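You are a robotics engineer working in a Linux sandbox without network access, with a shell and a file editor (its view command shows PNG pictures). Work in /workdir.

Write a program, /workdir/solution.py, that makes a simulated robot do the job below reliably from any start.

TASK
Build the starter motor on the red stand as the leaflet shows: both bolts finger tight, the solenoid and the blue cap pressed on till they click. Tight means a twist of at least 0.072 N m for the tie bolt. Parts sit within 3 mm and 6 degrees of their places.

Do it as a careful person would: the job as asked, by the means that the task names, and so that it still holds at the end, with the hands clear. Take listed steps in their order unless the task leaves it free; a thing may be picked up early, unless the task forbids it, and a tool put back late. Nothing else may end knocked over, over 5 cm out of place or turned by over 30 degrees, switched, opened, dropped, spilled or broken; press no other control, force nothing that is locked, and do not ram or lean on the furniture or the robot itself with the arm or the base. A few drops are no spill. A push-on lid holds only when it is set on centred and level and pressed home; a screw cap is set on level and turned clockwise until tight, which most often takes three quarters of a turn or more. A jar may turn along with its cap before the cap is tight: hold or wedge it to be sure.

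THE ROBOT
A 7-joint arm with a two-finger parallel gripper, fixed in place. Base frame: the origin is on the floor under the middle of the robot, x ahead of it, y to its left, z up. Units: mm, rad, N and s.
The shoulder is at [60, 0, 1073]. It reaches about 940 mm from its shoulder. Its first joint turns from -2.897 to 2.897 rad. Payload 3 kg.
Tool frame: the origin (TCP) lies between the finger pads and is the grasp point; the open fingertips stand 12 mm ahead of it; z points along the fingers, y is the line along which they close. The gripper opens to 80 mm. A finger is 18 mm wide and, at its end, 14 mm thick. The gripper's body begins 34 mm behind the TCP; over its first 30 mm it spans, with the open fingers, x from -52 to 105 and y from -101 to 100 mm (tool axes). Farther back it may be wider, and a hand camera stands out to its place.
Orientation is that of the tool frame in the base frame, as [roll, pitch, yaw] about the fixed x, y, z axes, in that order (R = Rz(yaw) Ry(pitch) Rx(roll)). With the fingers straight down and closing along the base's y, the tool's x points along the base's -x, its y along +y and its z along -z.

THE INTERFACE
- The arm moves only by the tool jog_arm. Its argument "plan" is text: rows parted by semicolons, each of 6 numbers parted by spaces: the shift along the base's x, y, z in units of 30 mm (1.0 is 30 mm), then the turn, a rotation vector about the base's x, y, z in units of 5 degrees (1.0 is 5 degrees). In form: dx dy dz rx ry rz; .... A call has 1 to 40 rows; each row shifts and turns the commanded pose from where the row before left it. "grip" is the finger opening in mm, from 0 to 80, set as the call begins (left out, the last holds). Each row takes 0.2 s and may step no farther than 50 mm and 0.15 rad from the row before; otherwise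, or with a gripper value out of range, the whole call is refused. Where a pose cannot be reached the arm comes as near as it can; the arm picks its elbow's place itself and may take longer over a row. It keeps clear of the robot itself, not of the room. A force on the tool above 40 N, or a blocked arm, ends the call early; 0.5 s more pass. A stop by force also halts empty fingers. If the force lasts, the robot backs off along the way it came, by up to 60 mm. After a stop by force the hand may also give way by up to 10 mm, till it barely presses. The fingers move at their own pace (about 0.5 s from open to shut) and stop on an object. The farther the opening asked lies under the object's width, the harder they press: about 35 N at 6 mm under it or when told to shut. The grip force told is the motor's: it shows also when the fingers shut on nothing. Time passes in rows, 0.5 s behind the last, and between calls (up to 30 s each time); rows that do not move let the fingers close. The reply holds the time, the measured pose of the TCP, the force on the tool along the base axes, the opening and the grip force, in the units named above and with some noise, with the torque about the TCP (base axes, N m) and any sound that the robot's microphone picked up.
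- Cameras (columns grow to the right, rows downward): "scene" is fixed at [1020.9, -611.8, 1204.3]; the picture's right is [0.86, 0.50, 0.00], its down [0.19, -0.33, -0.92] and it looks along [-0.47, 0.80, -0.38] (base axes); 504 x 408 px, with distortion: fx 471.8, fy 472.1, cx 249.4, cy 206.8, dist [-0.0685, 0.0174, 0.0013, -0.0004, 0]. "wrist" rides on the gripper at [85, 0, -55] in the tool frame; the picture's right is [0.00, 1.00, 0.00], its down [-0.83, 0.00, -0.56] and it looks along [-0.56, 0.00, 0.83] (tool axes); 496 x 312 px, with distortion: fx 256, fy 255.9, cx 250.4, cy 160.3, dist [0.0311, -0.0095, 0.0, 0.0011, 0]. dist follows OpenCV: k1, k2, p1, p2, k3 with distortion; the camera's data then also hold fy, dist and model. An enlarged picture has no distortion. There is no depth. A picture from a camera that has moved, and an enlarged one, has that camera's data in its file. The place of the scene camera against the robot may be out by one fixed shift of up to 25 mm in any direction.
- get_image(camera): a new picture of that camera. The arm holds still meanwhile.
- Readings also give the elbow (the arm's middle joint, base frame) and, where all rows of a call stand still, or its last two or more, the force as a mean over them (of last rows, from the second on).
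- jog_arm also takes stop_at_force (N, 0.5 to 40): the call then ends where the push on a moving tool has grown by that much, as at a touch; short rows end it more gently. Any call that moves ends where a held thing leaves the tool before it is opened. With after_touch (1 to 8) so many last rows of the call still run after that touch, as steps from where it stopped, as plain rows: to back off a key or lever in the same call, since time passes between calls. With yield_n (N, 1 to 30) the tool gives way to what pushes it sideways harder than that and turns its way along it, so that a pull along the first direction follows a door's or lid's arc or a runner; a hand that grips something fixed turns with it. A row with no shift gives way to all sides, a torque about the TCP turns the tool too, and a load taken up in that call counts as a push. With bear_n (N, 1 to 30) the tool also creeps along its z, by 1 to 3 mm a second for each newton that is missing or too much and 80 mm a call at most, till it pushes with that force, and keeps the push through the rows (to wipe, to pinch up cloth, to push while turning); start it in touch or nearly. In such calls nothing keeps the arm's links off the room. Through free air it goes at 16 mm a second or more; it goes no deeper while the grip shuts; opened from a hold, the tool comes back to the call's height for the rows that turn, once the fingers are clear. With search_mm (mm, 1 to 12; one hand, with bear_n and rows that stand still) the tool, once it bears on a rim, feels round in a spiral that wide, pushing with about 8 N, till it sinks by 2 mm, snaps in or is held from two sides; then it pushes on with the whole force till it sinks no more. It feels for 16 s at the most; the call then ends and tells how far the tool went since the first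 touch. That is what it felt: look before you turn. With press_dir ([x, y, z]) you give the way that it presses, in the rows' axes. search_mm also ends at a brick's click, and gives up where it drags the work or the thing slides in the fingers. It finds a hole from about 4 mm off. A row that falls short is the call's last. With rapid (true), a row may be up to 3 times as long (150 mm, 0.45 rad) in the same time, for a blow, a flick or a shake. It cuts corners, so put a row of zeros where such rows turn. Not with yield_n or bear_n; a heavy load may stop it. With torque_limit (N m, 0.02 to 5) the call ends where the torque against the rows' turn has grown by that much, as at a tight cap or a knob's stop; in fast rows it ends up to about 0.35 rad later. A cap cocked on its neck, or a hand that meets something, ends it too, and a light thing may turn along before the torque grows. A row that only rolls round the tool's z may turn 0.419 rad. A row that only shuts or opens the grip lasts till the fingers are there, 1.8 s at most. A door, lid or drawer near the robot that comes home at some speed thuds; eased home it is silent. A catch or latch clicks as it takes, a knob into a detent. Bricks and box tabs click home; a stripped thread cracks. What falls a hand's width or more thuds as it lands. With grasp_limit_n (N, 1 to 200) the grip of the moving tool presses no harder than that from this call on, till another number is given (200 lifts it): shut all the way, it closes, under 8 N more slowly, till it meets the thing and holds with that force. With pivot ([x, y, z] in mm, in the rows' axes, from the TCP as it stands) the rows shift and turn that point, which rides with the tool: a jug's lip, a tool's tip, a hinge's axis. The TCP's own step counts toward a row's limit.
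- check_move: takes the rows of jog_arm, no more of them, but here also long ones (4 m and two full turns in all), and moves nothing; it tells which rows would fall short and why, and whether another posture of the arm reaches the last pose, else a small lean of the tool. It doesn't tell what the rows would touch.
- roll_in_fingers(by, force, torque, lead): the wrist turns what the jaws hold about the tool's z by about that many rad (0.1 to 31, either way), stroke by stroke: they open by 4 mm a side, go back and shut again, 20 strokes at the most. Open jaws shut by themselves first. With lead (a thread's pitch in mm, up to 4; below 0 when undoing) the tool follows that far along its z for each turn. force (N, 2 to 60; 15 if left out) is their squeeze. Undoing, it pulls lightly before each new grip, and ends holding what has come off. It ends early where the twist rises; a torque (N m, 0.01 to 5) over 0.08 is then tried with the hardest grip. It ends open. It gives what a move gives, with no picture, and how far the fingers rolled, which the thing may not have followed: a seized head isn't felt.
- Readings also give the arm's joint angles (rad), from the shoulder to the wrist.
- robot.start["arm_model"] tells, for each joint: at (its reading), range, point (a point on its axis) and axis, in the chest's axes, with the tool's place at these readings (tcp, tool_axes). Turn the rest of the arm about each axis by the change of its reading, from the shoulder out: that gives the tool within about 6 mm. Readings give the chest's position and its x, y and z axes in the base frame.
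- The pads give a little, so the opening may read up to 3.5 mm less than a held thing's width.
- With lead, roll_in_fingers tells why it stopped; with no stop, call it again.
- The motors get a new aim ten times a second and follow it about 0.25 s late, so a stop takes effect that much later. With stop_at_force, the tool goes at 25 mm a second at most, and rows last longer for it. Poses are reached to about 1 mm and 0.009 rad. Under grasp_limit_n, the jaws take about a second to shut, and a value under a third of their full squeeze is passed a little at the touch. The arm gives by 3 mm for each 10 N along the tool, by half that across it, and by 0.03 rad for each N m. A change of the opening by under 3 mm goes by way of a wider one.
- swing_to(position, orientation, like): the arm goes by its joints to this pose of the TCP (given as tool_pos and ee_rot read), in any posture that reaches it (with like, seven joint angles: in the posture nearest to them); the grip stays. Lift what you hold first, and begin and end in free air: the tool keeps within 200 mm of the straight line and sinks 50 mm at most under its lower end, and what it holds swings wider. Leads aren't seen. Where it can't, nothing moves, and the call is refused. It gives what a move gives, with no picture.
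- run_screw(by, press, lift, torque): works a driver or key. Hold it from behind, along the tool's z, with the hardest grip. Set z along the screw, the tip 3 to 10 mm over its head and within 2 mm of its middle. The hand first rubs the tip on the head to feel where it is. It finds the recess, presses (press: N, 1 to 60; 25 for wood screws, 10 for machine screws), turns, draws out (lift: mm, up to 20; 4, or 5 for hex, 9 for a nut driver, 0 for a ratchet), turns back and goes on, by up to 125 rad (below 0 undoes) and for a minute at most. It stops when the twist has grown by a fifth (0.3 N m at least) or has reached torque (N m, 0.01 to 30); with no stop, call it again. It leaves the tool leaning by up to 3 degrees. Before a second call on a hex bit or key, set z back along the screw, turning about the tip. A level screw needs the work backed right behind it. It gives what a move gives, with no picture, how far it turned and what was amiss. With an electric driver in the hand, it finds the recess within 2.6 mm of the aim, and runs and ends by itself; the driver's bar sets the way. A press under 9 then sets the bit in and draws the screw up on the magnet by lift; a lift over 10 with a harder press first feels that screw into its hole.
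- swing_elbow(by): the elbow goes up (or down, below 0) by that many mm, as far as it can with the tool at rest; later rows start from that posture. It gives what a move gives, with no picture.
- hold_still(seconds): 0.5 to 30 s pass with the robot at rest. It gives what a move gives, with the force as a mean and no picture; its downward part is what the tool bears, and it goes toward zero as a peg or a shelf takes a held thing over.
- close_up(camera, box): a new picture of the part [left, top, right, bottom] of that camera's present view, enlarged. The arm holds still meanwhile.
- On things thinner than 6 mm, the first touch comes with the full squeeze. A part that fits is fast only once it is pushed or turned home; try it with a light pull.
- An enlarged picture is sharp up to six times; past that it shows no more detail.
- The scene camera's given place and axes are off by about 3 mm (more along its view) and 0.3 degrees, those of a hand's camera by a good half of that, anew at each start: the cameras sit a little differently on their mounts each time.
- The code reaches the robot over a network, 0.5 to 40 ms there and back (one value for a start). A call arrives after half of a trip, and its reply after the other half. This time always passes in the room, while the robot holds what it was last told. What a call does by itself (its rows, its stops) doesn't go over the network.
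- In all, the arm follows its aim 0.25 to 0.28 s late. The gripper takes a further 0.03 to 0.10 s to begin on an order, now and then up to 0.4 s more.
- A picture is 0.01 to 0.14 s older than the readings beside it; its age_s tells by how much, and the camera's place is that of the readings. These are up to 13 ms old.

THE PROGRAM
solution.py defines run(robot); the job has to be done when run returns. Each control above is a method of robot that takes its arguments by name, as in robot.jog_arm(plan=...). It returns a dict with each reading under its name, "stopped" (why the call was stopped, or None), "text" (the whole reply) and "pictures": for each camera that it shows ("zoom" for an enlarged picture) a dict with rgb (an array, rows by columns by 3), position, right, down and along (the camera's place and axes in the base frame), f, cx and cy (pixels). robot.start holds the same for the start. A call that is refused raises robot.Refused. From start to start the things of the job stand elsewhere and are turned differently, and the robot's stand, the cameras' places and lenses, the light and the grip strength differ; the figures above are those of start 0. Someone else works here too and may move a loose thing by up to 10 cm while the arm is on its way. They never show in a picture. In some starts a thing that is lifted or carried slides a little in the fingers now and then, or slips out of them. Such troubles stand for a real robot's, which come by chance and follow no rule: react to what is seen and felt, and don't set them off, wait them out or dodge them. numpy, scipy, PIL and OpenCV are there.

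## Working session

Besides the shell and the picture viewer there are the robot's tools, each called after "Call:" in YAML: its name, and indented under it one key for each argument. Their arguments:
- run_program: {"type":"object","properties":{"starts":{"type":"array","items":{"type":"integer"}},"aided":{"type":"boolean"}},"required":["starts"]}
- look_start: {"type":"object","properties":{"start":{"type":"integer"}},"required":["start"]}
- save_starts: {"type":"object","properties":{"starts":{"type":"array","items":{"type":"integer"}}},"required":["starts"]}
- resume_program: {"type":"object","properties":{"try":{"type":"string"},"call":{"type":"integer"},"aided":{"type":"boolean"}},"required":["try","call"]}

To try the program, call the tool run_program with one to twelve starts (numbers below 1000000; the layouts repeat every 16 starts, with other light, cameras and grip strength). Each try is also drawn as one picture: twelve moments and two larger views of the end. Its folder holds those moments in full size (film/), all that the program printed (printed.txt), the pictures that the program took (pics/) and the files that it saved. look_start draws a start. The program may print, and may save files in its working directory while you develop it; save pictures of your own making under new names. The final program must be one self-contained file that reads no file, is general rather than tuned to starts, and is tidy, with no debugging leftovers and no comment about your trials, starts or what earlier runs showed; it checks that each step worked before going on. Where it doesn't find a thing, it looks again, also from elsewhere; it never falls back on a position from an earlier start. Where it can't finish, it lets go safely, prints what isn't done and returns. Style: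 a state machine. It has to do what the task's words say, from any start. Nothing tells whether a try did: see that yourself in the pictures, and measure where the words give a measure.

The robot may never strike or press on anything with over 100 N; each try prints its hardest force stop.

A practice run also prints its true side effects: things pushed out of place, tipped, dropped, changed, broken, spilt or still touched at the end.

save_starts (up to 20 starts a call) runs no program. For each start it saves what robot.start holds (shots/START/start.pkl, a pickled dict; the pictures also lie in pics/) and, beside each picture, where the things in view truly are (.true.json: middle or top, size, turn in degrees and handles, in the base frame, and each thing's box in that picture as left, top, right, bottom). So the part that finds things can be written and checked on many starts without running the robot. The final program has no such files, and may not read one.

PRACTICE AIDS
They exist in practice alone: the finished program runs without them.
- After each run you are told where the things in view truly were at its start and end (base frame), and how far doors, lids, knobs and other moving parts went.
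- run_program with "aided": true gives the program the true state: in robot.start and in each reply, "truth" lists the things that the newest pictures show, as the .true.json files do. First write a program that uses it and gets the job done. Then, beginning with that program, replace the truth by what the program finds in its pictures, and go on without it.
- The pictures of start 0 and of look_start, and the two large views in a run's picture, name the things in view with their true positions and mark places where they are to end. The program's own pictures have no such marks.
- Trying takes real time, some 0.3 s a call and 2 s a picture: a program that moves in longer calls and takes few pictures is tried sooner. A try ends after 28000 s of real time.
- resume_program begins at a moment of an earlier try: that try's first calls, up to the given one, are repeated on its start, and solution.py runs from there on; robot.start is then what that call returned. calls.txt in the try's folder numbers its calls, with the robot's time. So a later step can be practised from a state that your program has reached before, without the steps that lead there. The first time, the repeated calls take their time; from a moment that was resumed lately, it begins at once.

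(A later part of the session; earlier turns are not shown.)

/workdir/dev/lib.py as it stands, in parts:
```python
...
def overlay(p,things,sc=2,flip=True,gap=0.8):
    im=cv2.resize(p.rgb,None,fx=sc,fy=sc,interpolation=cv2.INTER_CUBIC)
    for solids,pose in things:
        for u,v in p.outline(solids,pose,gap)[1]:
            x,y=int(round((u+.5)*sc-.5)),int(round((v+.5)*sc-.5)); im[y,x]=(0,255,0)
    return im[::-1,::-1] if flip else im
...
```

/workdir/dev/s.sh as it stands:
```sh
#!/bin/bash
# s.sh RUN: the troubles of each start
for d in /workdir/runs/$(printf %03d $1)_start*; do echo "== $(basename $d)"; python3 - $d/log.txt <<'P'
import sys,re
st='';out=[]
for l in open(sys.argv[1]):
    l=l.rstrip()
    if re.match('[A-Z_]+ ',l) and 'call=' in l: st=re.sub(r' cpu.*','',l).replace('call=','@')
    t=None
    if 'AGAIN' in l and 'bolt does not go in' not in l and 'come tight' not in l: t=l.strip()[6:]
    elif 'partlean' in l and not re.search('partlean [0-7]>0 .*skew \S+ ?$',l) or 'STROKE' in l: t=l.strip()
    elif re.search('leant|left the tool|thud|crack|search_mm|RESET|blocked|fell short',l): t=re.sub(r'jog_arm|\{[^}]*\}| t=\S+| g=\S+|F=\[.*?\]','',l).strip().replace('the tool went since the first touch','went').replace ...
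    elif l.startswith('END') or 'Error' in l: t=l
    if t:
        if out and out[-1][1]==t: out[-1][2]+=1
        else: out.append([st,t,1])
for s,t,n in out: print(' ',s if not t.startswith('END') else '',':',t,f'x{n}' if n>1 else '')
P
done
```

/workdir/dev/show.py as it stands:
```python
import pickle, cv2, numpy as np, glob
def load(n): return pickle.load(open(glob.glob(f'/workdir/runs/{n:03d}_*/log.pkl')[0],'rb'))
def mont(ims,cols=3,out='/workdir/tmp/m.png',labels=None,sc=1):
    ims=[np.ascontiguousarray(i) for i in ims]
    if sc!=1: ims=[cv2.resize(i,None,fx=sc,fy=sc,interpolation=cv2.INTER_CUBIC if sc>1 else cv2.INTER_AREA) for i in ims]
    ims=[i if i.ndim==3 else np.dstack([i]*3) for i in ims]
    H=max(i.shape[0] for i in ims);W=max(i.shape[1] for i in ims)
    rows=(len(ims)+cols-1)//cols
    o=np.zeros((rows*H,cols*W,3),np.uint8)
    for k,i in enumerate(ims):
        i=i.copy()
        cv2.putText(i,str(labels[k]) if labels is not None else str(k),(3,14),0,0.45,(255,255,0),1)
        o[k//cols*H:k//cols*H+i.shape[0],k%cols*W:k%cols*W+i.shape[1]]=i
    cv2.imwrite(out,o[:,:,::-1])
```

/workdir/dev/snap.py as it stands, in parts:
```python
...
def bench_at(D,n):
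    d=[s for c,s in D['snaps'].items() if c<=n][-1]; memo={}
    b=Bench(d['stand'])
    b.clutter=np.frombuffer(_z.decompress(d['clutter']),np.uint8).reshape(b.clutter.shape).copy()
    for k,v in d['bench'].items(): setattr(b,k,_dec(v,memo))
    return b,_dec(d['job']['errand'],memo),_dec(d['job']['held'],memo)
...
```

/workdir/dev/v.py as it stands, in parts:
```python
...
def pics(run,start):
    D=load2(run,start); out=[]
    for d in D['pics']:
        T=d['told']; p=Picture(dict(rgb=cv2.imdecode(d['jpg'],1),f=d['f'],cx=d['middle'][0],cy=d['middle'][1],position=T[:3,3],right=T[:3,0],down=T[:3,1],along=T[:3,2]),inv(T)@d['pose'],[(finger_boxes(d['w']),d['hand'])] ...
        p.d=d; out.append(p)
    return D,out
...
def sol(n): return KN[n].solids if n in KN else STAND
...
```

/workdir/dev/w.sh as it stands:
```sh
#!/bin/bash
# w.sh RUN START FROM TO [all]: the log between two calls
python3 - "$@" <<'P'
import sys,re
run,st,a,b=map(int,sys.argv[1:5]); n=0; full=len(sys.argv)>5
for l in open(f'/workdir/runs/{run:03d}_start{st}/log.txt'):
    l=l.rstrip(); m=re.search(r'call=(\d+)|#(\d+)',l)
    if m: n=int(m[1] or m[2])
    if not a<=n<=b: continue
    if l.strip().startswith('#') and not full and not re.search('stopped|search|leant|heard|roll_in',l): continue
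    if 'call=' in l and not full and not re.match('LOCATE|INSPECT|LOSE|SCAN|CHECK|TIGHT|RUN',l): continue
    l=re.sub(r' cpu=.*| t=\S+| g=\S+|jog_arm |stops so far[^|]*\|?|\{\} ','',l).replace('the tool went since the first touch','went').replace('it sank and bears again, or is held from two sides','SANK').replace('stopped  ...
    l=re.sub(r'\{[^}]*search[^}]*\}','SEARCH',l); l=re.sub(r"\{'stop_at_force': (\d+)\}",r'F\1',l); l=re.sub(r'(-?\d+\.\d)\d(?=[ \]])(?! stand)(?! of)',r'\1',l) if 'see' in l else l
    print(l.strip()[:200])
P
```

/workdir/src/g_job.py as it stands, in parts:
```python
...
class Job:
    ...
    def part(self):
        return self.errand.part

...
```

```bash
cd /workdir && sed -i "s/not re.search('partlean/not re.search(r'partlean/" dev/s.sh; cat dev/v.py dev/mo.py dev/snap.py dev/maps.py | head -120; dev/w.sh 30 64 165 240 | grep -v "^see" | head -40; dev/w.sh 30 64 165 200 | grep "^see" | awk '{print $2,$3,$4,$5,$6,$7,$8,$9,$10}' | head -20
```

```text
"""v.py RUN START pic numbers... [-r raw] : pictures with fitted outlines"""
from lib import *
def pics(run,start):
    D=load2(run,start); out=[]
    for d in D['pics']:
        T=d['told']; p=Picture(dict(rgb=cv2.imdecode(d['jpg'],1),f=d['f'],cx=d['middle'][0],cy=d['middle'][1],position=T[:3,3],right=T[:3,0],down=T[:3,1],along=T[:3,2]),inv(T)@d['pose'],[(finger_boxes(d['w']),d['hand'])] if d['hand'] is not None else [])
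        p.d=d; out.append(p)
    return D,out
KN={k.name:k for k in (*KINDS,BOLT_HEAD)}
def sol(n): return KN[n].solids if n in KN else STAND
if __name__=='__main__':
    a=sys.argv[1:]; raw='-r' in a; big='-b' in a; a=[int(x) for x in a if x not in('-r','-b')]
    D,P=pics(a[0],a[1]); sel=a[2:]
    ims=[overlay(P[i],[] if raw else [(sol(n),T) for n,T in P[i].d['fits'][-1:]],2 if big else 1,gap=1.2) for i in sel]
    mont(ims,min(len(ims),2 if big else 3 if len(ims)<10 else 4),labels=[f"{i} {P[i].d['state']}" for i in sel])
"""mo.py RUN START [call]: mosaic of the survey and the relief"""
from maps import *
run,start=map(int,sys.argv[1:3]); D=load2(run,start)
n=int(sys.argv[3]) if len(sys.argv)>3 else next(c for c,s in D['snaps'].items() if s['state'] in('choose','locate'))
b,e,h=bench_at(D,n); P=outlook_pics(D)
m=mosaic(P,b.stand,res=1.25,x=(-600,700),y=(-280,340)); d=draw(b,0.8)
out=np.zeros((m.shape[0]+d.shape[0],m.shape[1],3),np.uint8); out[:m.shape[0]]=m; out[m.shape[0]:,64:64+d.shape[1]]=d
cv2.imwrite('/workdir/tmp/m.png',out[...,::-1]); print('shoulder',apply(inv(b.stand),SHOULDER))
from lib import *
import zlib as _z
_src=open('t_log.py').read()
exec("def _enc"+_src.split("def _enc")[1].split("def _snap")[0])
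exec("def _unpack"+_src.split("def _unpack")[1].split("_fs=")[0])
def bench_at(D,n):
    d=[s for c,s in D['snaps'].items() if c<=n][-1]; memo={}
    b=Bench(d['stand'])
    b.clutter=np.frombuffer(_z.decompress(d['clutter']),np.uint8).reshape(b.clutter.shape).copy()
    for k,v in d['bench'].items(): setattr(b,k,_dec(v,memo))
    return b,_dec(d['job']['errand'],memo),_dec(d['job']['held'],memo)
def outlook_pics(D): return [_unpack(p) for h,t,p in D['outlooks']]
unpack=_unpack
from snap import *
RUNS={0:(24,32),1:(23,17),2:(24,34),3:(24,35),4:(23,4),5:(24,37),6:(24,38),7:(24,39),8:(24,40),9:(23,25),10:(24,42),11:(24,43),12:(24,44),13:(24,45)}
KN={k.name:k for k in KINDS}
def first_bench(l):
    S,B,L,C=pickle.load(open('/workdir/dev/benches2.pkl','rb'))[l]; b=Bench(S); b.block=B; b.clutter=C; b.loose=[Thing(KN[n],T) for n,T in L]; return b
def draw(b,sc=0.42):
    X=np.stack(np.broadcast_arrays(np.arange(-520,660,1/sc)[None],np.arange(339,-260,-1/sc)[:,None],0),-1)
    h=-b.relief().gap(apply(b.stand,X),0)
    im=cv2.applyColorMap(np.clip(h*1.3,0,255).astype(np.uint8),cv2.COLORMAP_TURBO)[...,::-1].copy()
    for t in b.loose:
        p=apply(inv(b.stand),t.pose[:3,3]); 
        if t.kind not in(BOLT,ARMATURE): cv2.putText(im,t.kind.name.split()[-1][:4] if t.kind not in (RING,BRUSHES) else t.kind.name[:4],(int((p[0]+520)*sc)+5,int((339-p[1])*sc)),0,0.35,(255,255,255),1)
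    im[-1]=255; im[:,-1]=255
    return im
if __name__=='__main__':
    B={l:first_bench(l) for l in range(16)}
    mont([draw(b,0.32) for b in B.values()],4,labels=[f'{l} sh={apply(inv(b.stand),SHOULDER)[:2].round()} n={len(b.loose)}' for l,b in B.items()])
AGAIN HARNESS drops planet carrier at row 21/24 stand [ -2.  -9. 105.]
#168 2 {'grip': 0.0} p=[590.1, 288.3, 899.7] F=[0.4, 0.3, -0.3] w=0.0 heard: thud
LOSE planet carrier call=168
AGAIN the part was lost
best 25 1.00 stand[0.00 0.00 91.00 0.00 0.00 120.00] lean 0 of 1.00/0 1.00/0 1.00/0 1.00/0 1.00/0
best 27 0.40 stand[-4.98 -6.50 42.85 -0.62 1.43 160.33] lean 2 of 0.38/1 0.34/2 0.25/4 0.24/1 0.21/11
LOCATE planet carrier call=174
planet carrier cost 3.4 tilt 0 lean 2>0 partlean 2>0 w42 z54 open 56.0 skew 0,0
AGAIN the part could not be gripped
LOCATE planet carrier call=183
planet carrier cost 3.5 tilt 0 lean 3>0 partlean 3>0 w42 z54 open 56.0 skew 0,0
AGAIN the part could not be gripped
LOCATE planet carrier call=193
planet carrier cost 3.8 tilt 0 lean 4>0 partlean 4>0 w42 z54 open 56.0 skew 0,0
AGAIN the part could not be gripped
LOCATE planet carrier call=204
planet carrier cost 4.2 tilt 0 lean 6>0 partlean 6>0 w42 z54 open 56.0 skew 0,0
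AGAIN the part could not be gripped
LOCATE planet carrier call=214
planet carrier cost 3.8 tilt 0 lean 7>0 partlean 7>0 w42 z54 open 56.0 skew 0,0
AGAIN the part could not be gripped
LOCATE planet carrier call=224
planet carrier cost 3.6 tilt 0 lean 7>0 partlean 7>0 w42 z54 open 56.0 skew 0,0
AGAIN the part was not where it had been seen
LOCATE planet carrier call=229
planet carrier cost 4.4 tilt 10 lean 4>10 partlean 7>0 w42 z55 open 56.0 skew 0,0
AGAIN the part could not be gripped
[28] 0.50 stand[-8.0 -4.2 42.8 0.1 1.5 -172.7] 
[28] 0.51 stand[-7.7 -4.2 42.8 0.1 1.8 -172.7] 
[29] 0.17 stand[-7.6 -4.0 42.8 -0.0 2.1 -172.9] 
[30] 0.45 stand[-7.6 -5.0 42.8 -0.0 2.1 -172.8] 
[30] 0.45 stand[-7.0 -4.8 42.8 -0.1 2.6 -172.6] 
[31] 0.15 stand[-6.9 -4.5 42.8 -0.3 2.8 -172.3] 
[32] 0.48 stand[-6.9 -5.1 42.8 -0.1 2.8 -169.4] 
[32] 0.48 stand[-5.9 -4.8 42.9 -0.2 3.6 -169.7] 
[33] 0.20 stand[-5.1 -4.7 42.9 -0.3 4.3 -170.2] 
```

```bash
cd /workdir/dev && cat lib.py | head -70; cat > ex.py <<'P'
"""ex.py RUN START:CALL ... : the pictures of the first examine at or after the call, with the accepted pose"""
from v import *
from snap import *
import re
run=int(sys.argv[1]); ims=[]; lab=[]
for a in sys.argv[2:]:
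    st,call=map(int,a.split(':')); D,P=pics(run,st)
    sel=[i for i,p in enumerate(P) if p.d['state']=='examine' and p.d['n']>=call]
    sel=[i for i in sel if P[i].d['n']==P[sel[0]].d['n']]
    b,e,h=bench_at(D,P[sel[0]].d['n'])
    for i in sel[:2]:
        ims+=[overlay(P[i],[(e.part.kind.solids,e.part.pose)] if e.part in b.loose else [],1,gap=2.5)]; lab+=[f'{st} pic{i} call{P[i].d["n"]}']
mont(ims,4 if len(ims)>6 else 2,labels=lab)
P
python3 ex.py 30 64:168 65:103 68:112 70:101 78:111 76:81
```

```text
import glob,sys,time
from show import *
for f in sorted(glob.glob('/workdir/src/[a-y]_*.py')): exec(compile(open(f).read(),f,'exec'))
np.set_printoptions(suppress=True,linewidth=200,precision=2)
def overlay(p,things,sc=2,flip=True,gap=0.8):
    im=cv2.resize(p.rgb,None,fx=sc,fy=sc,interpolation=cv2.INTER_CUBIC)
    for solids,pose in things:
        for u,v in p.outline(solids,pose,gap)[1]:
            x,y=int(round((u+.5)*sc-.5)),int(round((v+.5)*sc-.5)); im[y,x]=(0,255,0)
    return im[::-1,::-1] if flip else im
def six(T): return np.r_[T[:3,3],np.degrees(Rotation.from_matrix(T[:3,:3]).as_rotvec())]
def refine_shape(P,solids,poses,reach=0.6,skip=(),tie=True):
    """returns new solids with each lathe vertex refitted"""
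    if not isinstance(poses,list): poses=[poses]*len(P)
    O=[p.outline(solids,T,0.5) for p,T in zip(P,poses)]
    M=[]
    for p,T,(pts,px,n) in zip(P,poses,O):
        if len(pts)<5: continue
        sc=p.scale_at(apply(T,pts)).mean(); re=max(reach*sc,1.2)
        off,w=p.nearest_edges(px,n,re); w=w/(1+(off/(0.7*re))**2)**2
        J=np.stack([((p.project(apply(T,pts+e*0.01))-px)*n).sum(1)/0.01 for e in np.eye(3)],1)
        M.append(np.c_[pts,J,off,w,p.agreement(px,n)])
    M=np.vstack(M); out=[]; info=[]
    for si,s in enumerate(solids):
        if si in skip: out.append(s); continue
        if isinstance(s,Prism):
            txt=''
            for nn,o in zip(s.normals,s.offsets):
                m=(abs(M[:,:2]@nn-o)<1e-3)&(abs(s.distance(M[:,:3]))<1e-3)&(abs(M[:,2]-s.top)<1e-3)
                A=np.c_[M[m,3:5]@nn,M[m,5]];w=M[m,7]
                d=np.linalg.solve(A.T@(A*w[:,None])+np.eye(2)*20,A.T@(w*M[m,6])); txt+=f' n{nn} {o+d[0]:.2f} z{s.top+d[1]:.2f} ({M[m,8].mean() if m.any() else 0:.1f})'
            info.append(txt); out.append(s); continue
        rel=M[:,:2]-s.at; r=norm(rel,axis=1); Jr=(M[:,3:5]*rel).sum(1)/np.maximum(r,1e-6)
        n=len(s.section); A=np.eye(2*n+2)*30; b=np.zeros(2*n+2); q=[]
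        for i,(ri,zi) in enumerate(s.section):
            j=(i+1)%n; rj,zj=s.section[j]
            m=(abs(r-ri)<1e-3)&(abs(M[:,2]-zi)<1e-3); q.append((M[m,8].mean() if m.any() else 0,m.sum()))
            if ri==rj: m|=(abs(r-ri)<1e-3)&(M[:,2]>min(zi,zj)+1e-3)&(M[:,2]<max(zi,zj)-1e-3)
            B=np.zeros((m.sum(),2*n+2)); B[:,2*i]=Jr[m]; B[:,2*i+1]=M[m,5]
            if s.at.any(): B[:,-2:]=M[m,3:5]
            A+=B.T@(B*M[m,7:8]); b+=B.T@(M[m,7]*M[m,6])
            for k in (0,1):
                if s.section[i,k]==s.section[j,k]:
                    v=np.zeros(2*n+2); v[2*i+k]=1; v[2*j+k]=-1; A+=1e10*np.outer(v,v)
        d=np.linalg.solve(A,b); sec=np.round(s.section+d[:-2].reshape(-1,2)+1e-4,2); sec[s.section[:,0]==0,0]=0
        for i in range(n):
            for k in (0,1):
                if s.section[i,k]==s.section[i-1,k]: sec[i,k]=sec[i-1,k]
        out.append(Lathe(*sec,at=np.round(s.at+d[-2:],2)))
        info.append(' '.join(f'({a:g},{b_:g})'+(f'[{qq[0]:.1f}]' if qq[1] else '') for (a,b_),qq in zip(sec,q))+f' at {out[-1].at}')
    return out,info
def section_map(P,T,rmax,z0,z1,at=(0,0),res=0.1,solids=None):
    r=np.arange(0,rmax,res); z=np.arange(z1,z0,-res); acc=0
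    for p in P:
        for a in np.radians(np.arange(0,360,6)):
            X=np.stack(np.broadcast_arrays(at[0]+r*np.cos(a),at[1]+r*np.sin(a),z[:,None]),-1)
            px=p.project(apply(T,X)); t=p.project(apply(T,X+0.1*np.array([-np.sin(a),np.cos(a),0])))-px
            t/=norm(t,axis=2)[...,None]; e=sample(p.edge_field,px)
            acc=acc-(e[...,0]*(t[...,0]**2-t[...,1]**2)+e[...,1]*2*t[...,0]*t[...,1])
    return (np.clip(acc/acc.max(),0,1)**2*255).astype(np.uint8)
def load2(n,s): return pickle.load(open(f'/workdir/runs/{n:03d}_start{s}/log.pkl','rb'))
def mosaic(P,S,z=0,res=2.0,x=(-620,720),y=(-340,400)):
    X=apply(S,np.stack(np.broadcast_arrays(np.arange(*x,res)[None],np.arange(y[1],y[0],-res)[:,None],z),-1))
    out=np.zeros(X.shape,np.uint8); best=np.full(X.shape[:2],1e9)
    for p in P:
        px=p.project(X); d=norm((px-[248,156])/[248,156],axis=2)+1e10*~p.holds(px)
        m=d<best; best[m]=d[m]; out[m]=sample(cv2.GaussianBlur(p.rgb,(0,0),0.5*res),px)[m]
    return out
```

View /workdir/tmp/m.png

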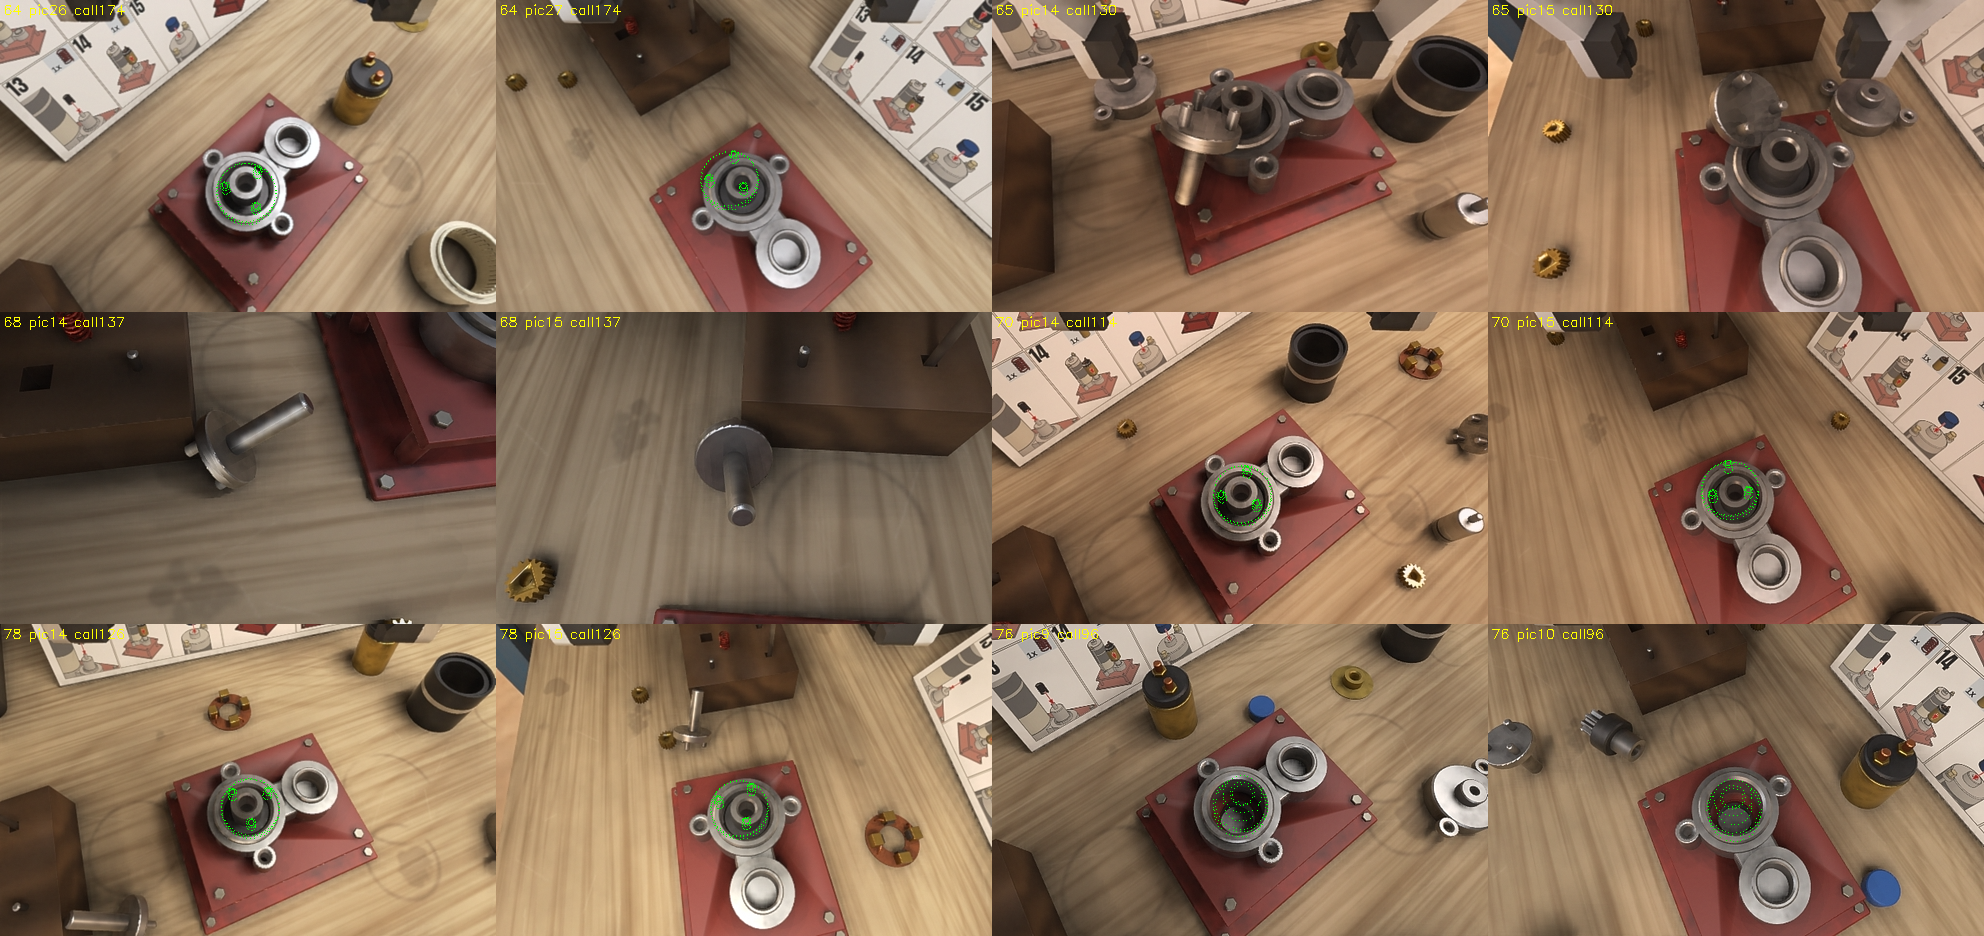

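```bash
cd /workdir && for a in "65 110 131" "68 120 138" "69 192 217" "73 628 667" "74 275 562"; do echo "== $a"; dev/w.sh 30 $a | grep -v "^see" | cut -c1-190| head -42; done
```

```text
== 65 110 131
LOSE planet carrier call=112
AGAIN the part was lost
SCAN planet carrier call=114
strays [(0.39, [-10, -23, 16], 72), (0.37, [-2, -19, 16], 72), (0.36, [-17, -25, 16], 72)]
best 13 0.39 stand[5.54 -49.63 5.35 -0.00 71.68 121.04] lean 72 of 0.37/72 0.36/72 0.32/136 0.32/72 0.32/136
best 15 0.52 stand[-57.00 -15.31 5.53 69.18 28.10 119.35] lean 72 of 0.49/72 0.42/71 0.22/179 0.22/179 0.18/179
== 68 120 138
#120 2 {'grip': 49.0} p=[326.0, 448.9, 902.6] F=[-1.2, -0.3, 0.4] w=49.0 heard: thud
LOSE planet carrier call=121
AGAIN the part was lost
SCAN planet carrier call=123
strays [(0.28, [-135, -35, 16], 72), (0.27, [-146, -28, 32], 180), (0.26, [-153, -41, 16], 72)]
best 13 0.28 stand[-105.85 -24.39 5.35 0.00 71.68 -159.56] lean 72 of 0.27/180 0.26/72 0.26/136 0.26/136 0.26/72
best 15 0.47 stand[-98.72 -30.22 49.00 160.70 46.43 -18.62] lean 131 of 0.35/134 0.29/135 0.29/137 0.20/136 0.18/138
== 69 192 217
INSPECT planet gear call=193
LOCATE planet gear call=197
planet gear cost 39.7 tilt 5 lean 5>5 partlean 0>0 w18.5 z18 open 32.5 skew 0,0
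#203 28 {'grip': 32.5, 'stop_at_force': 8} p=[347.6, 730.2, 882.0] F=[-1.2, -0.9, 2.8] w=32.4 row 7: TOUCH
AGAIN the arm met something on its way
LOCATE planet gear call=204
planet gear cost 59.6 tilt 5 lean 5>5 partlean 0>0 w18.5 z21 open 80 skew 6,24
#210 22 {'grip': 80.0, 'stop_at_force': 8} p=[331.1, 748.8, 872.6] F=[-0.1, 1.1, 1.3] w=79.5 row 3: TOUCH
AGAIN the arm met something on its way
LOCATE planet gear call=211
planet gear cost 59.7 tilt 5 lean 5>5 partlean 0>0 w18.5 z18 open 32.5 skew 0,0
#217 28 {'grip': 32.5, 'stop_at_force': 8} p=[347.1, 730.0, 881.9] F=[-0.5, -1.8, 1.3] w=32.9 row 7: TOUCH
AGAIN the arm met something on its way
== 73 628 667
LOSE return spring call=629
AGAIN the part was lost
SCAN return spring call=631
strays [(0.24, [-196, -247, 6], 90), (0.23, [-196, -247, 6], 90), (0.21, [-196, -247, 6], 90)]
best 120 0.24 stand[-194.68 -237.03 5.70 96.47 90.00 0.00] lean 90 of 0.23/90 0.21/90 0.19/0 0.19/90 0.18/90
best 122 0.03 stand[-205.41 -247.40 2.08 0.35 84.28 87.65] lean 84 of 0.03/91 0.02/91
best 122 0.05 stand[-197.81 -223.61 4.66 -18.62 88.85 -109.91] lean 89 of 0.03/88 0.02/98 0.02/98 0.02/83 -0.01/88
best 122 0.05 stand[-197.81 -223.61 4.66 -18.62 88.85 -109.91] lean 89 of 0.03/84
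best 122 0.19 stand[-172.97 -243.37 -0.00 -0.00 -0.00 44.96] lean 0 of 0.19/90 0.18/90 0.18/90 0.15/90 0.15/90
best 124 0.12 stand[-176.72 -245.01 -0.49 -0.73 2.09 45.74] lean 2 of 0.09/4 0.06/88 0.05/88 0.04/87
best 124 0.13 stand[-172.91 -244.82 1.79 4.95 30.07 15.47] lean 30 of 0.04/94 0.04/81 0.01/87 0.01/78 0.01/81
best 124 0.13 stand[-172.91 -244.82 1.79 4.95 30.07 15.47] lean 30 of 0.12/2
best 124 0.19 stand[-226.59 -324.64 5.70 -122.10 90.00 0.00] lean 90 of 0.18/90 0.18/90 0.15/90 0.15/90 0.14/90
best 126 0.09 stand[-229.46 -315.87 5.08 -90.26 29.78 18.26] lean 90 of 0.04/90 0.02/89 0.00/1
best 126 0.07 stand[-224.68 -313.92 4.94 80.24 -59.81 -146.38] lean 85 of 0.06/100 0.06/87 0.05/85 0.04/85 -0.01/99
best 126 0.09 stand[-229.46 -315.87 5.08 -90.26 29.78 18.26] lean 90 of 0.07/85
best 126 0.15 stand[-207.51 -313.95 5.70 -109.24 90.00 0.00] lean 90 of 0.15/90 0.14/90 0.14/0 0.13/90 0.13/90
best 128 0.11 stand[-180.93 -302.22 -0.50 2.74 -4.22 -164.37] lean 5 of 0.08/86 0.06/94
best 128 0.06 stand[-211.37 -310.30 4.87 -79.41 59.75 24.35] lean 85 of 0.06/96 0.04/85 0.03/96 0.03/82 0.03/97
best 128 0.11 stand[-180.93 -302.22 -0.50 2.74 -4.22 -164.37] lean 5 of 0.06/85
best 128 0.15 stand[-190.28 -292.19 5.70 83.62 90.00 0.00] lean 90 of 0.14/90 0.14/0 0.13/90 0.13/90 0.13/90
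best 130 0.00 stand[-206.65 -315.61 3.35 -87.48 30.31 4.50] lean 88 of
best 130 0.08 stand[-203.23 -310.36 5.31 174.33 86.06 -82.69] lean 94 of 0.07/42 0.03/80 0.02/104 -0.00/109 -0.01/83
best 130 0.08 stand[-203.23 -310.36 5.31 174.33 86.06 -82.69] lean 94 of 0.00/88
best 130 0.14 stand[-47.64 18.91 5.70 96.47 90.00 0.00] lean 90 of 0.14/0 0.13/90 0.13/90 0.13/90 0.13/90
AGAIN GAVE UP row 1 steps farther than a row can; nothing moved
== 74 275 562
AGAIN the part was lost
SCAN armature call=276
strays [(0.28, [-195, -43, 21], 90), (0.23, [-305, 104, 21], 90), (0.22, [-309, 102, 21], 90)]
best 47 0.28 stand[-172.27 -92.44 20.90 -114.53 90.00 0.00] lean 90 of 0.23/90 0.22/90 0.19/90 0.19/90 0.18/90
best 49 -0.07 stand[-195.54 -20.33 20.91 179.91 89.77 57.52] lean 90 of -0.12/90 -0.15/90 -0.16/90
best 49 0.13 stand[-223.69 -42.46 121.04 178.33 27.86 -63.91] lean 152 of 0.06/32 0.05/34 0.03/153 0.01/44 -0.02/34
best 49 0.13 stand[-223.69 -42.46 121.04 178.33 27.86 -63.91] lean 152 of -0.07/90
best 49 0.23 stand[-300.96 157.91 20.90 94.11 90.00 0.00] lean 90 of 0.22/90 0.18/90 0.18/90 0.17/90 0.17/90
best 51 -0.09 stand[-288.03 167.40 21.03 179.62 88.72 86.61] lean 91 of -0.10/90
best 51 -0.02 stand[-281.72 61.56 61.71 179.06 67.55 -85.11] lean 112 of -0.06/72 -0.10/98 -0.10/98 -0.13/102 -0.14/76
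best 51 -0.02 stand[-281.72 61.56 61.71 179.06 67.55 -85.11] lean 112 of -0.09/91
best 51 0.18 stand[-249.05 86.74 71.90 102.29 90.00 0.00] lean 90 of 0.18/90 0.17/90 0.17/90 0.16/90 0.15/90
best 53 0.06 stand[-168.45 39.95 72.51 179.08 89.34 49.12] lean 91 of 0.01/89 -0.02/89 -0.02/89 -0.05/91 -0.09/90
best 53 0.08 stand[-292.97 -16.99 71.54 5.89 57.47 9.07] lean 58 of 0.08/134 0.05/97 0.02/63 -0.04/98 -0.07/85
best 53 0.08 stand[-292.97 -16.99 71.54 5.89 57.47 9.07] lean 58 of 0.06/91
best 53 0.18 stand[-0.66 58.32 20.90 122.74 90.00 0.00] lean 90 of 0.16/90 0.15/90 0.13/90 0.11/90 0.11/90
best 55 0.13 stand[-94.62 -4.53 72.62 -1.00 89.92 1.04] lean 90 of -0.08/90 -0.10/90 -0.14/90 -0.24/90 -0.29/90
best 55 0.24 stand[15.47 48.62 19.70 -0.09 27.76 -121.99] lean 28 of 0.17/41 0.02/110 -0.10/45 -0.12/34 -0.13/34
best 55 0.24 stand[15.47 48.62 19.70 -0.09 27.76 -121.99] lean 28 of 0.13/90
best 55 0.07 stand[-11.35 131.36 71.90 102.29 90.00 0.00] lean 90 of
SCAN armature call=305
strays [(0.21, [-229, -14, 72], 90), (0.19, [-229, -14, 72], 90), (0.19, [-235, -23, 72], 90)]
best 55 0.21 stand[-267.37 24.62 71.90 45.01 90.00 0.00] lean 90 of 0.19/90 0.19/90 0.08/90 0.08/90 0.07/90
best 57 0.05 stand[-192.45 -35.54 69.97 0.84 89.95 136.27] lean 90 of 0.03/92 0.03/90
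best 57 0.12 stand[-263.31 25.83 69.88 5.94 55.42 -50.06] lean 56 of 0.10/48 0.10/56 0.09/44 0.07/43 0.06/31
best 57 0.12 stand[-263.31 25.83 69.88 5.94 55.42 -50.06] lean 56 of 0.05/90
best 57 0.08 stand[-385.39 51.02 71.90 0.01 90.00 0.00] lean 90 of 0.08/90 0.07/90 0.07/90 0.06/90 0.06/90
SCAN armature call=318
strays [(0.16, [-250, -24, 72], 90), (0.14, [-261, -47, 72], 90), (0.14, [-252, -24, 72], 90)]
best 57 0.16 stand[-257.25 29.96 71.90 81.83 90.00 0.00] lean 90 of 0.14/90 0.14/90 0.09/90 0.08/90 0.08/90
best 59 0.01 stand[-279.31 -70.71 20.95 -179.71 89.84 -131.02] lean 90 of -0.01/91 -0.05/90 -0.05/90 -0.06/90 -0.11/90
best 59 0.10 stand[-255.25 35.44 72.01 -9.19 44.07 -80.86] lean 45 of 0.08/44 0.06/57 0.05/57 0.05/52 0.05/38
best 59 0.10 stand[-255.25 35.44 72.01 -9.19 44.07 -80.86] lean 45 of 0.01/90
best 59 0.09 stand[-205.43 87.96 71.90 -179.99 90.00 0.00] lean 90 of 0.08/90 0.08/90 0.08/90 0.08/90 0.07/90
SCAN armature call=334
strays [(0.15, [-32, -28, 21], 90), (0.14, [-29, -28, 21], 90), (0.13, [-42, -29, 21], 90)]
best 59 0.15 stand[-20.64 -80.85 20.90 -102.26 90.00 0.00] lean 90 of 0.14/90 0.13/90 0.09/90 0.09/90 0.07/90
best 61 0.20 stand[-44.27 36.88 19.10 177.55 89.92 89.61] lean 90 of 0.14/91 0.11/90 0.07/91 -0.15/90
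best 61 0.18 stand[-21.09 59.47 51.46 -7.76 42.59 -82.76] lean 43 of 0.10/38 0.08/33 0.08/32 0.02/141 -0.16/34
best 61 0.20 stand[-44.27 36.88 19.10 177.55 89.92 89.61] lean 90 of 0.18/43
best 61 0.07 stand[74.11 -64.16 20.90 -126.80 90.00 0.00] lean 90 of 0.07/90 0.07/90 0.07/90 0.07/90 0.06/90
SCAN armature call=350
```

```bash
cd /workdir/dev && cat > vv.py <<'P'
"""vv.py RUN START:PIC[,PIC].. [-r]: pictures of several starts"""
from v import *
raw='-r' in sys.argv; big='-b' in sys.argv; A=[a for a in sys.argv[2:] if a[0]!='-']; run=int(sys.argv[1]); ims=[]; lab=[]
for a in A:
    st,sel=a.split(':'); D,P=pics(run,int(st))
    for i in map(int,sel.split(',')):
        ims.append(overlay(P[i],[] if raw else [(sol(n),T) for n,T in P[i].d['fits'][-1:]],1+big,gap=1.5)); lab.append(f'{st}:{i} {P[i].d["state"]} {P[i].d["n"]}')
mont(ims,2 if big else 4 if len(ims)>9 else 3,labels=lab)
P
python3 vv.py 30 74:48,49,56 73:121,122,125 -r; cd ..; dev/w.sh 30 66 653 760 | cut -c1-150 | grep -v "^best" | tail -32 | head -24;  dev/w.sh 30 79 640 690 | cut -c1-150 | head -12; dev/w.sh 30 73 335 560 | grep -v "^best" | awk '!/^see/ || !s[$2]++' | cut -c1-170 | head -70
```

```text
see [116] 0.55 stand[56.5 1.7 115.0 0.0 -0.3 125.6] grip[2.2 -0.9 2.6 4.5 -0.3 7.7]
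INSPECT return spring call=689
see [117, 118] 0.66 stand[55.6 -0.0 98.4 -0.0 0.3 -165.1]
LOCATE solenoid can call=693
see [119] 0.76 stand[328.9 -4.4 0.0 -0.0 -0.0 94.8]
solenoid can cost 12.4 tilt 35 lean 35>35 partlean 0>0 w44 z52 open 58.0 skew 0,0
see [120] 0.62 stand[328.9 -4.3 -0.0 -0.0 -0.0 94.4]
CHECK_GRIP solenoid can call=707
see [121] 0.83 stand[57.3 1.8 127.7 0.0 -0.2 179.9] grip[1.4 -0.4 0.2 -0.1 0.0 0.0]
INSPECT solenoid can call=714
see [122, 123] 0.66 stand[55.8 0.5 72.2 -0.0 -0.2 -175.5]
AGAIN the part does not sit right
LOCATE solenoid can call=718
see [124] 0.72 stand[56.0 0.2 72.2 0.0 0.2 -1.7]
see [124] 0.72 stand[55.9 0.3 72.2 0.1 0.3 -1.9]
solenoid can cost 11.0 tilt 40 lean 40>40 partlean 0>0 w44 z52 open 58.0 skew 0,0
see [125] 0.49 stand[56.0 0.4 72.2 0.2 0.2 -2.1]
#726 2 {'grip': 0.0} p=[497.6, 464.0, 862.5] F=[-2.5, -3.8, 0.7] w=43.8 heard: snap
#727 12 t=1876.1 p=[497.8, 466.2, 911.7] F=[0.1, 0.6, -3.5] w=43.8 heard: pop
CHECK_GRIP solenoid can call=730
see [126] 0.83 stand[56.3 0.5 126.7 -0.1 -0.3 -0.1] grip[-0.8 -0.4 -1.0 -0.0 0.0 0.0]
INSPECT solenoid can call=735
see [127, 128] 0.67 stand[55.7 0.3 72.1 0.0 0.1 6.5]
AGAIN the part does not sit right
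LOCATE solenoid can call=640
see [117] 0.77 stand[427.8 -40.7 0.0 0.0 0.0 5.3]
solenoid can cost 12.4 tilt 35 lean 35>35 partlean 0>0 w44 z52 open 58.0 skew 0,0
see [118] 0.60 stand[427.7 -40.7 -0.0 0.0 0.0 5.2]
CHECK_GRIP solenoid can call=650
see [119] 0.79 stand[55.5 -0.7 126.8 0.0 -0.0 -0.1] grip[0.0 0.7 1.2 -0.1 -0.1 0.0]
INSPECT solenoid can call=657
see [120, 121] 0.63 stand[55.2 -0.5 72.1 0.0 0.3 6.5]
AGAIN the part does not sit right
LOCATE solenoid can call=661
see [122] 0.67 stand[55.1 -0.2 72.1 0.0 -0.3 -179.9]
see [122] 0.67 stand[55.0 -0.1 72.1 -0.1 -0.4 179.6]
#336 21 F8 p=[350.0, 542.7, 935.1] F=[0.6, -1.3, -0.2] w=46.7 row 21: TOUCH
INSPECT brush ring call=338
see [63, 64] 0.68 stand[0.0 -0.2 175.0 0.1 0.0 -179.4]
LOCATE rear bracket call=342
see [65] 0.74 stand[-33.6 -155.9 -0.0 0.0 0.0 142.5]
rear bracket cost 4.5 tilt 0 lean 0>0 partlean 0>0 w22 z31 open 36.0 skew 0,0
see [66] 0.67 stand[-33.6 -156.0 -0.1 0.0 0.0 142.3]
CHECK_GRIP rear bracket call=352
see [67] 0.68 stand[-0.3 1.0 216.3 -0.3 -0.1 179.8] grip[0.1 1.0 0.3 -0.0 0.1 0.0]
#355 25 F8 p=[350.8, 541.1, 951.4] F=[-0.2, -0.8, -0.1] w=21.4 row 25: TOUCH
INSPECT rear bracket call=357
see [68, 69] 0.71 stand[0.4 -0.1 179.4 -0.0 -0.0 179.9]
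LOCATE tie bolt call=361
see [70] 0.49 stand[-180.2 66.7 5.0 0.0 -0.0 57.2]
tie bolt cost 3.6 tilt 0 lean 1>0 partlean 1>0 w10 z150 open 24.0 skew 0,0
see [71] 0.48 stand[-183.1 64.7 5.0 0.5 1.4 57.5]
AGAIN HARNESS drops tie bolt at row 30/33 stand [  1.  58. 213.]
#373 2 {'grip': 19.5} p=[391.2, 584.4, 1101.1] F=[0.3, 0.1, -0.4] w=19.4 heard: thud, thud, thud
LOSE tie bolt call=374
AGAIN the part was lost
SCAN tie bolt call=382
strays [(0.58, [70, 188, 4], 89), (0.56, [82, 182, 4], 89), (0.52, [74, 186, 4], 89)]
LOCATE tie bolt call=400
see [78] 0.53 stand[-228.4 67.0 5.0 0.0 0.0 3.2]
tie bolt cost 4.0 tilt 0 lean 1>0 partlean 1>0 w10 z150 open 24.0 skew 0,0
see [79] 0.58 stand[-230.9 66.8 5.0 0.0 1.1 2.8]
#410 12 t=847.3 p=[237.0, 749.7, 946.1] F=[-0.4, 0.1, -0.2] w=0.1 row 12: the held thing left the tool; RESET
LOSE tie bolt call=410
AGAIN the part was lost
LOCATE tie bolt call=418
see [83] 0.57 stand[-231.1 64.1 4.3 2.0 0.5 137.2]
tie bolt cost 5.1 tilt 0 lean 2>0 partlean 2>0 w10 z150 open 24.0 skew 0,0
see [84] 0.69 stand[-230.7 63.5 4.3 2.1 0.9 136.8]
CHECK_GRIP tie bolt call=431
see [85] 0.59 stand[0.8 35.8 208.6 -0.0 0.0 -155.8] grip[-0.1 0.3 0.8 0.0 -0.0 6.0]
#436 20 F8 p=[376.0, 567.1, 958.7] F=[-0.7, 0.5, 0.9] w=9.3 row 20: TOUCH
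INSPECT tie bolt call=438
see [86, 87] 0.64 stand[0.0 36.5 67.4 0.0 -0.0 -143.8]
RUN_DOWN tie bolt call=442
#446 roll_in_fingers 1 {'by': 25.132741228718345, 'force': 20, 'torque': 0.08, 'lead': 1.0} p=[376.4, 567.5, 955.0] F=[0.9, 0.5, 0.1] w=17.5 fingers rolled: 18.326 | stro
AGAIN the bolt does not go in
RUN_DOWN tie bolt call=452
#458 roll_in_fingers 1 {'by': 16.53072383742345, 'force': 20, 'torque': 0.08, 'lead': 1.0} p=[375.5, 566.3, 954.5] F=[0.8, 0.6, 0.0] w=17.1 fingers rolled: 16.528 | strok
STROKE tie bolt cost 22.8 drags True lean 18 by [143. -73.]
#468 14 F4 p=[543.6, 590.9, 764.4] F=[0.8, -0.1, 0.5] w=0.1 row 10: TOUCH
LOSE tie bolt call=470
AGAIN the part was lost
LOCATE tie bolt call=477
see [95] 0.59 stand[154.4 152.5 2.5 79.6 73.0 52.3]
tie bolt cost 17.1 tilt 70 lean 17>70 partlean 87>0 w10 z151 open 24.0 skew 0,0
see [96] 0.20 stand[154.4 152.3 1.9 78.8 72.9 51.6]
CHECK_GRIP tie bolt call=486
see [97] 0.31 stand[-1.1 -37.1 207.9 0.2 0.2 24.0] grip[2.3 -1.2 -0.3 -5.5 0.1 2.2]
#492 20 F8 p=[311.5, 526.4, 957.3] F=[-3.4, 2.0, 0.8] w=0.2 row 19: TOUCH
INSPECT tie bolt call=494
see [98, 99] 0.57 stand[-0.0 -37.3 67.6 -0.0 -0.0 57.0]
RUN_DOWN tie bolt call=498
#503 roll_in_fingers 1 {'by': 25.132741228718345, 'force': 20, 'torque': 0.08, 'lead': 1.0} p=[323.1, 515.3, 956.4] F=[-0.2, -0.8, 0.1] w=17.4 fingers rolled: 20.246 | st
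AGAIN the bolt does not go in
RUN_DOWN tie bolt call=509
#513 roll_in_fingers 1 {'by': 14.08855539850391, 'force': 20, 'torque': 0.08, 'lead': 1.0} p=[324.2, 514.7, 952.9] F=[-0.3, 0.7, 0.1] w=16.3 fingers rolled: 14.085 | stro
TIGHTEN tie bolt call=519
#524 roll_in_fingers 1 {'by': 3.7699111843077517, 'force': 20, 'torque': 0.06, 'lead': 1.0} p=[376.1, 567.2, 952.1] F=[0.0, 0.8, 0.4] w=16.7 fingers rolled: 1.501 | strok
see [104] 0.60 stand[0.1 35.9 61.7 -0.0 -0.0 -72.5]
#532 roll_in_fingers 1 {'by': 3.7699111843077517, 'force': 20, 'torque': 0.06, 'lead': 1.0} p=[323.7, 514.9, 952.3] F=[0.2, 0.0, -0.3] w=17.3 fingers rolled: 1.536 | stro
see [105] 0.64 stand[0.0 -37.7 61.8 0.0 0.0 136.3]
TIGHTEN tie bolt call=535
#539 roll_in_fingers 1 {'by': 1.8849555921538759, 'force': 20, 'torque': 0.14, 'lead': 1.0} p=[376.3, 567.0, 952.0] F=[0.9, 0.0, -0.1] w=16.6 fingers rolled: 1.885 | stro
see [106] 0.66 stand[0.5 36.2 61.7 -0.0 -0.0 -15.8]
#547 roll_in_fingers 1 {'by': 1.8849555921538759, 'force': 20, 'torque': 0.14, 'lead': 1.0} p=[323.8, 514.7, 952.3] F=[-0.3, 0.2, -0.5] w=16.3 fingers rolled: 1.1 | strok
```

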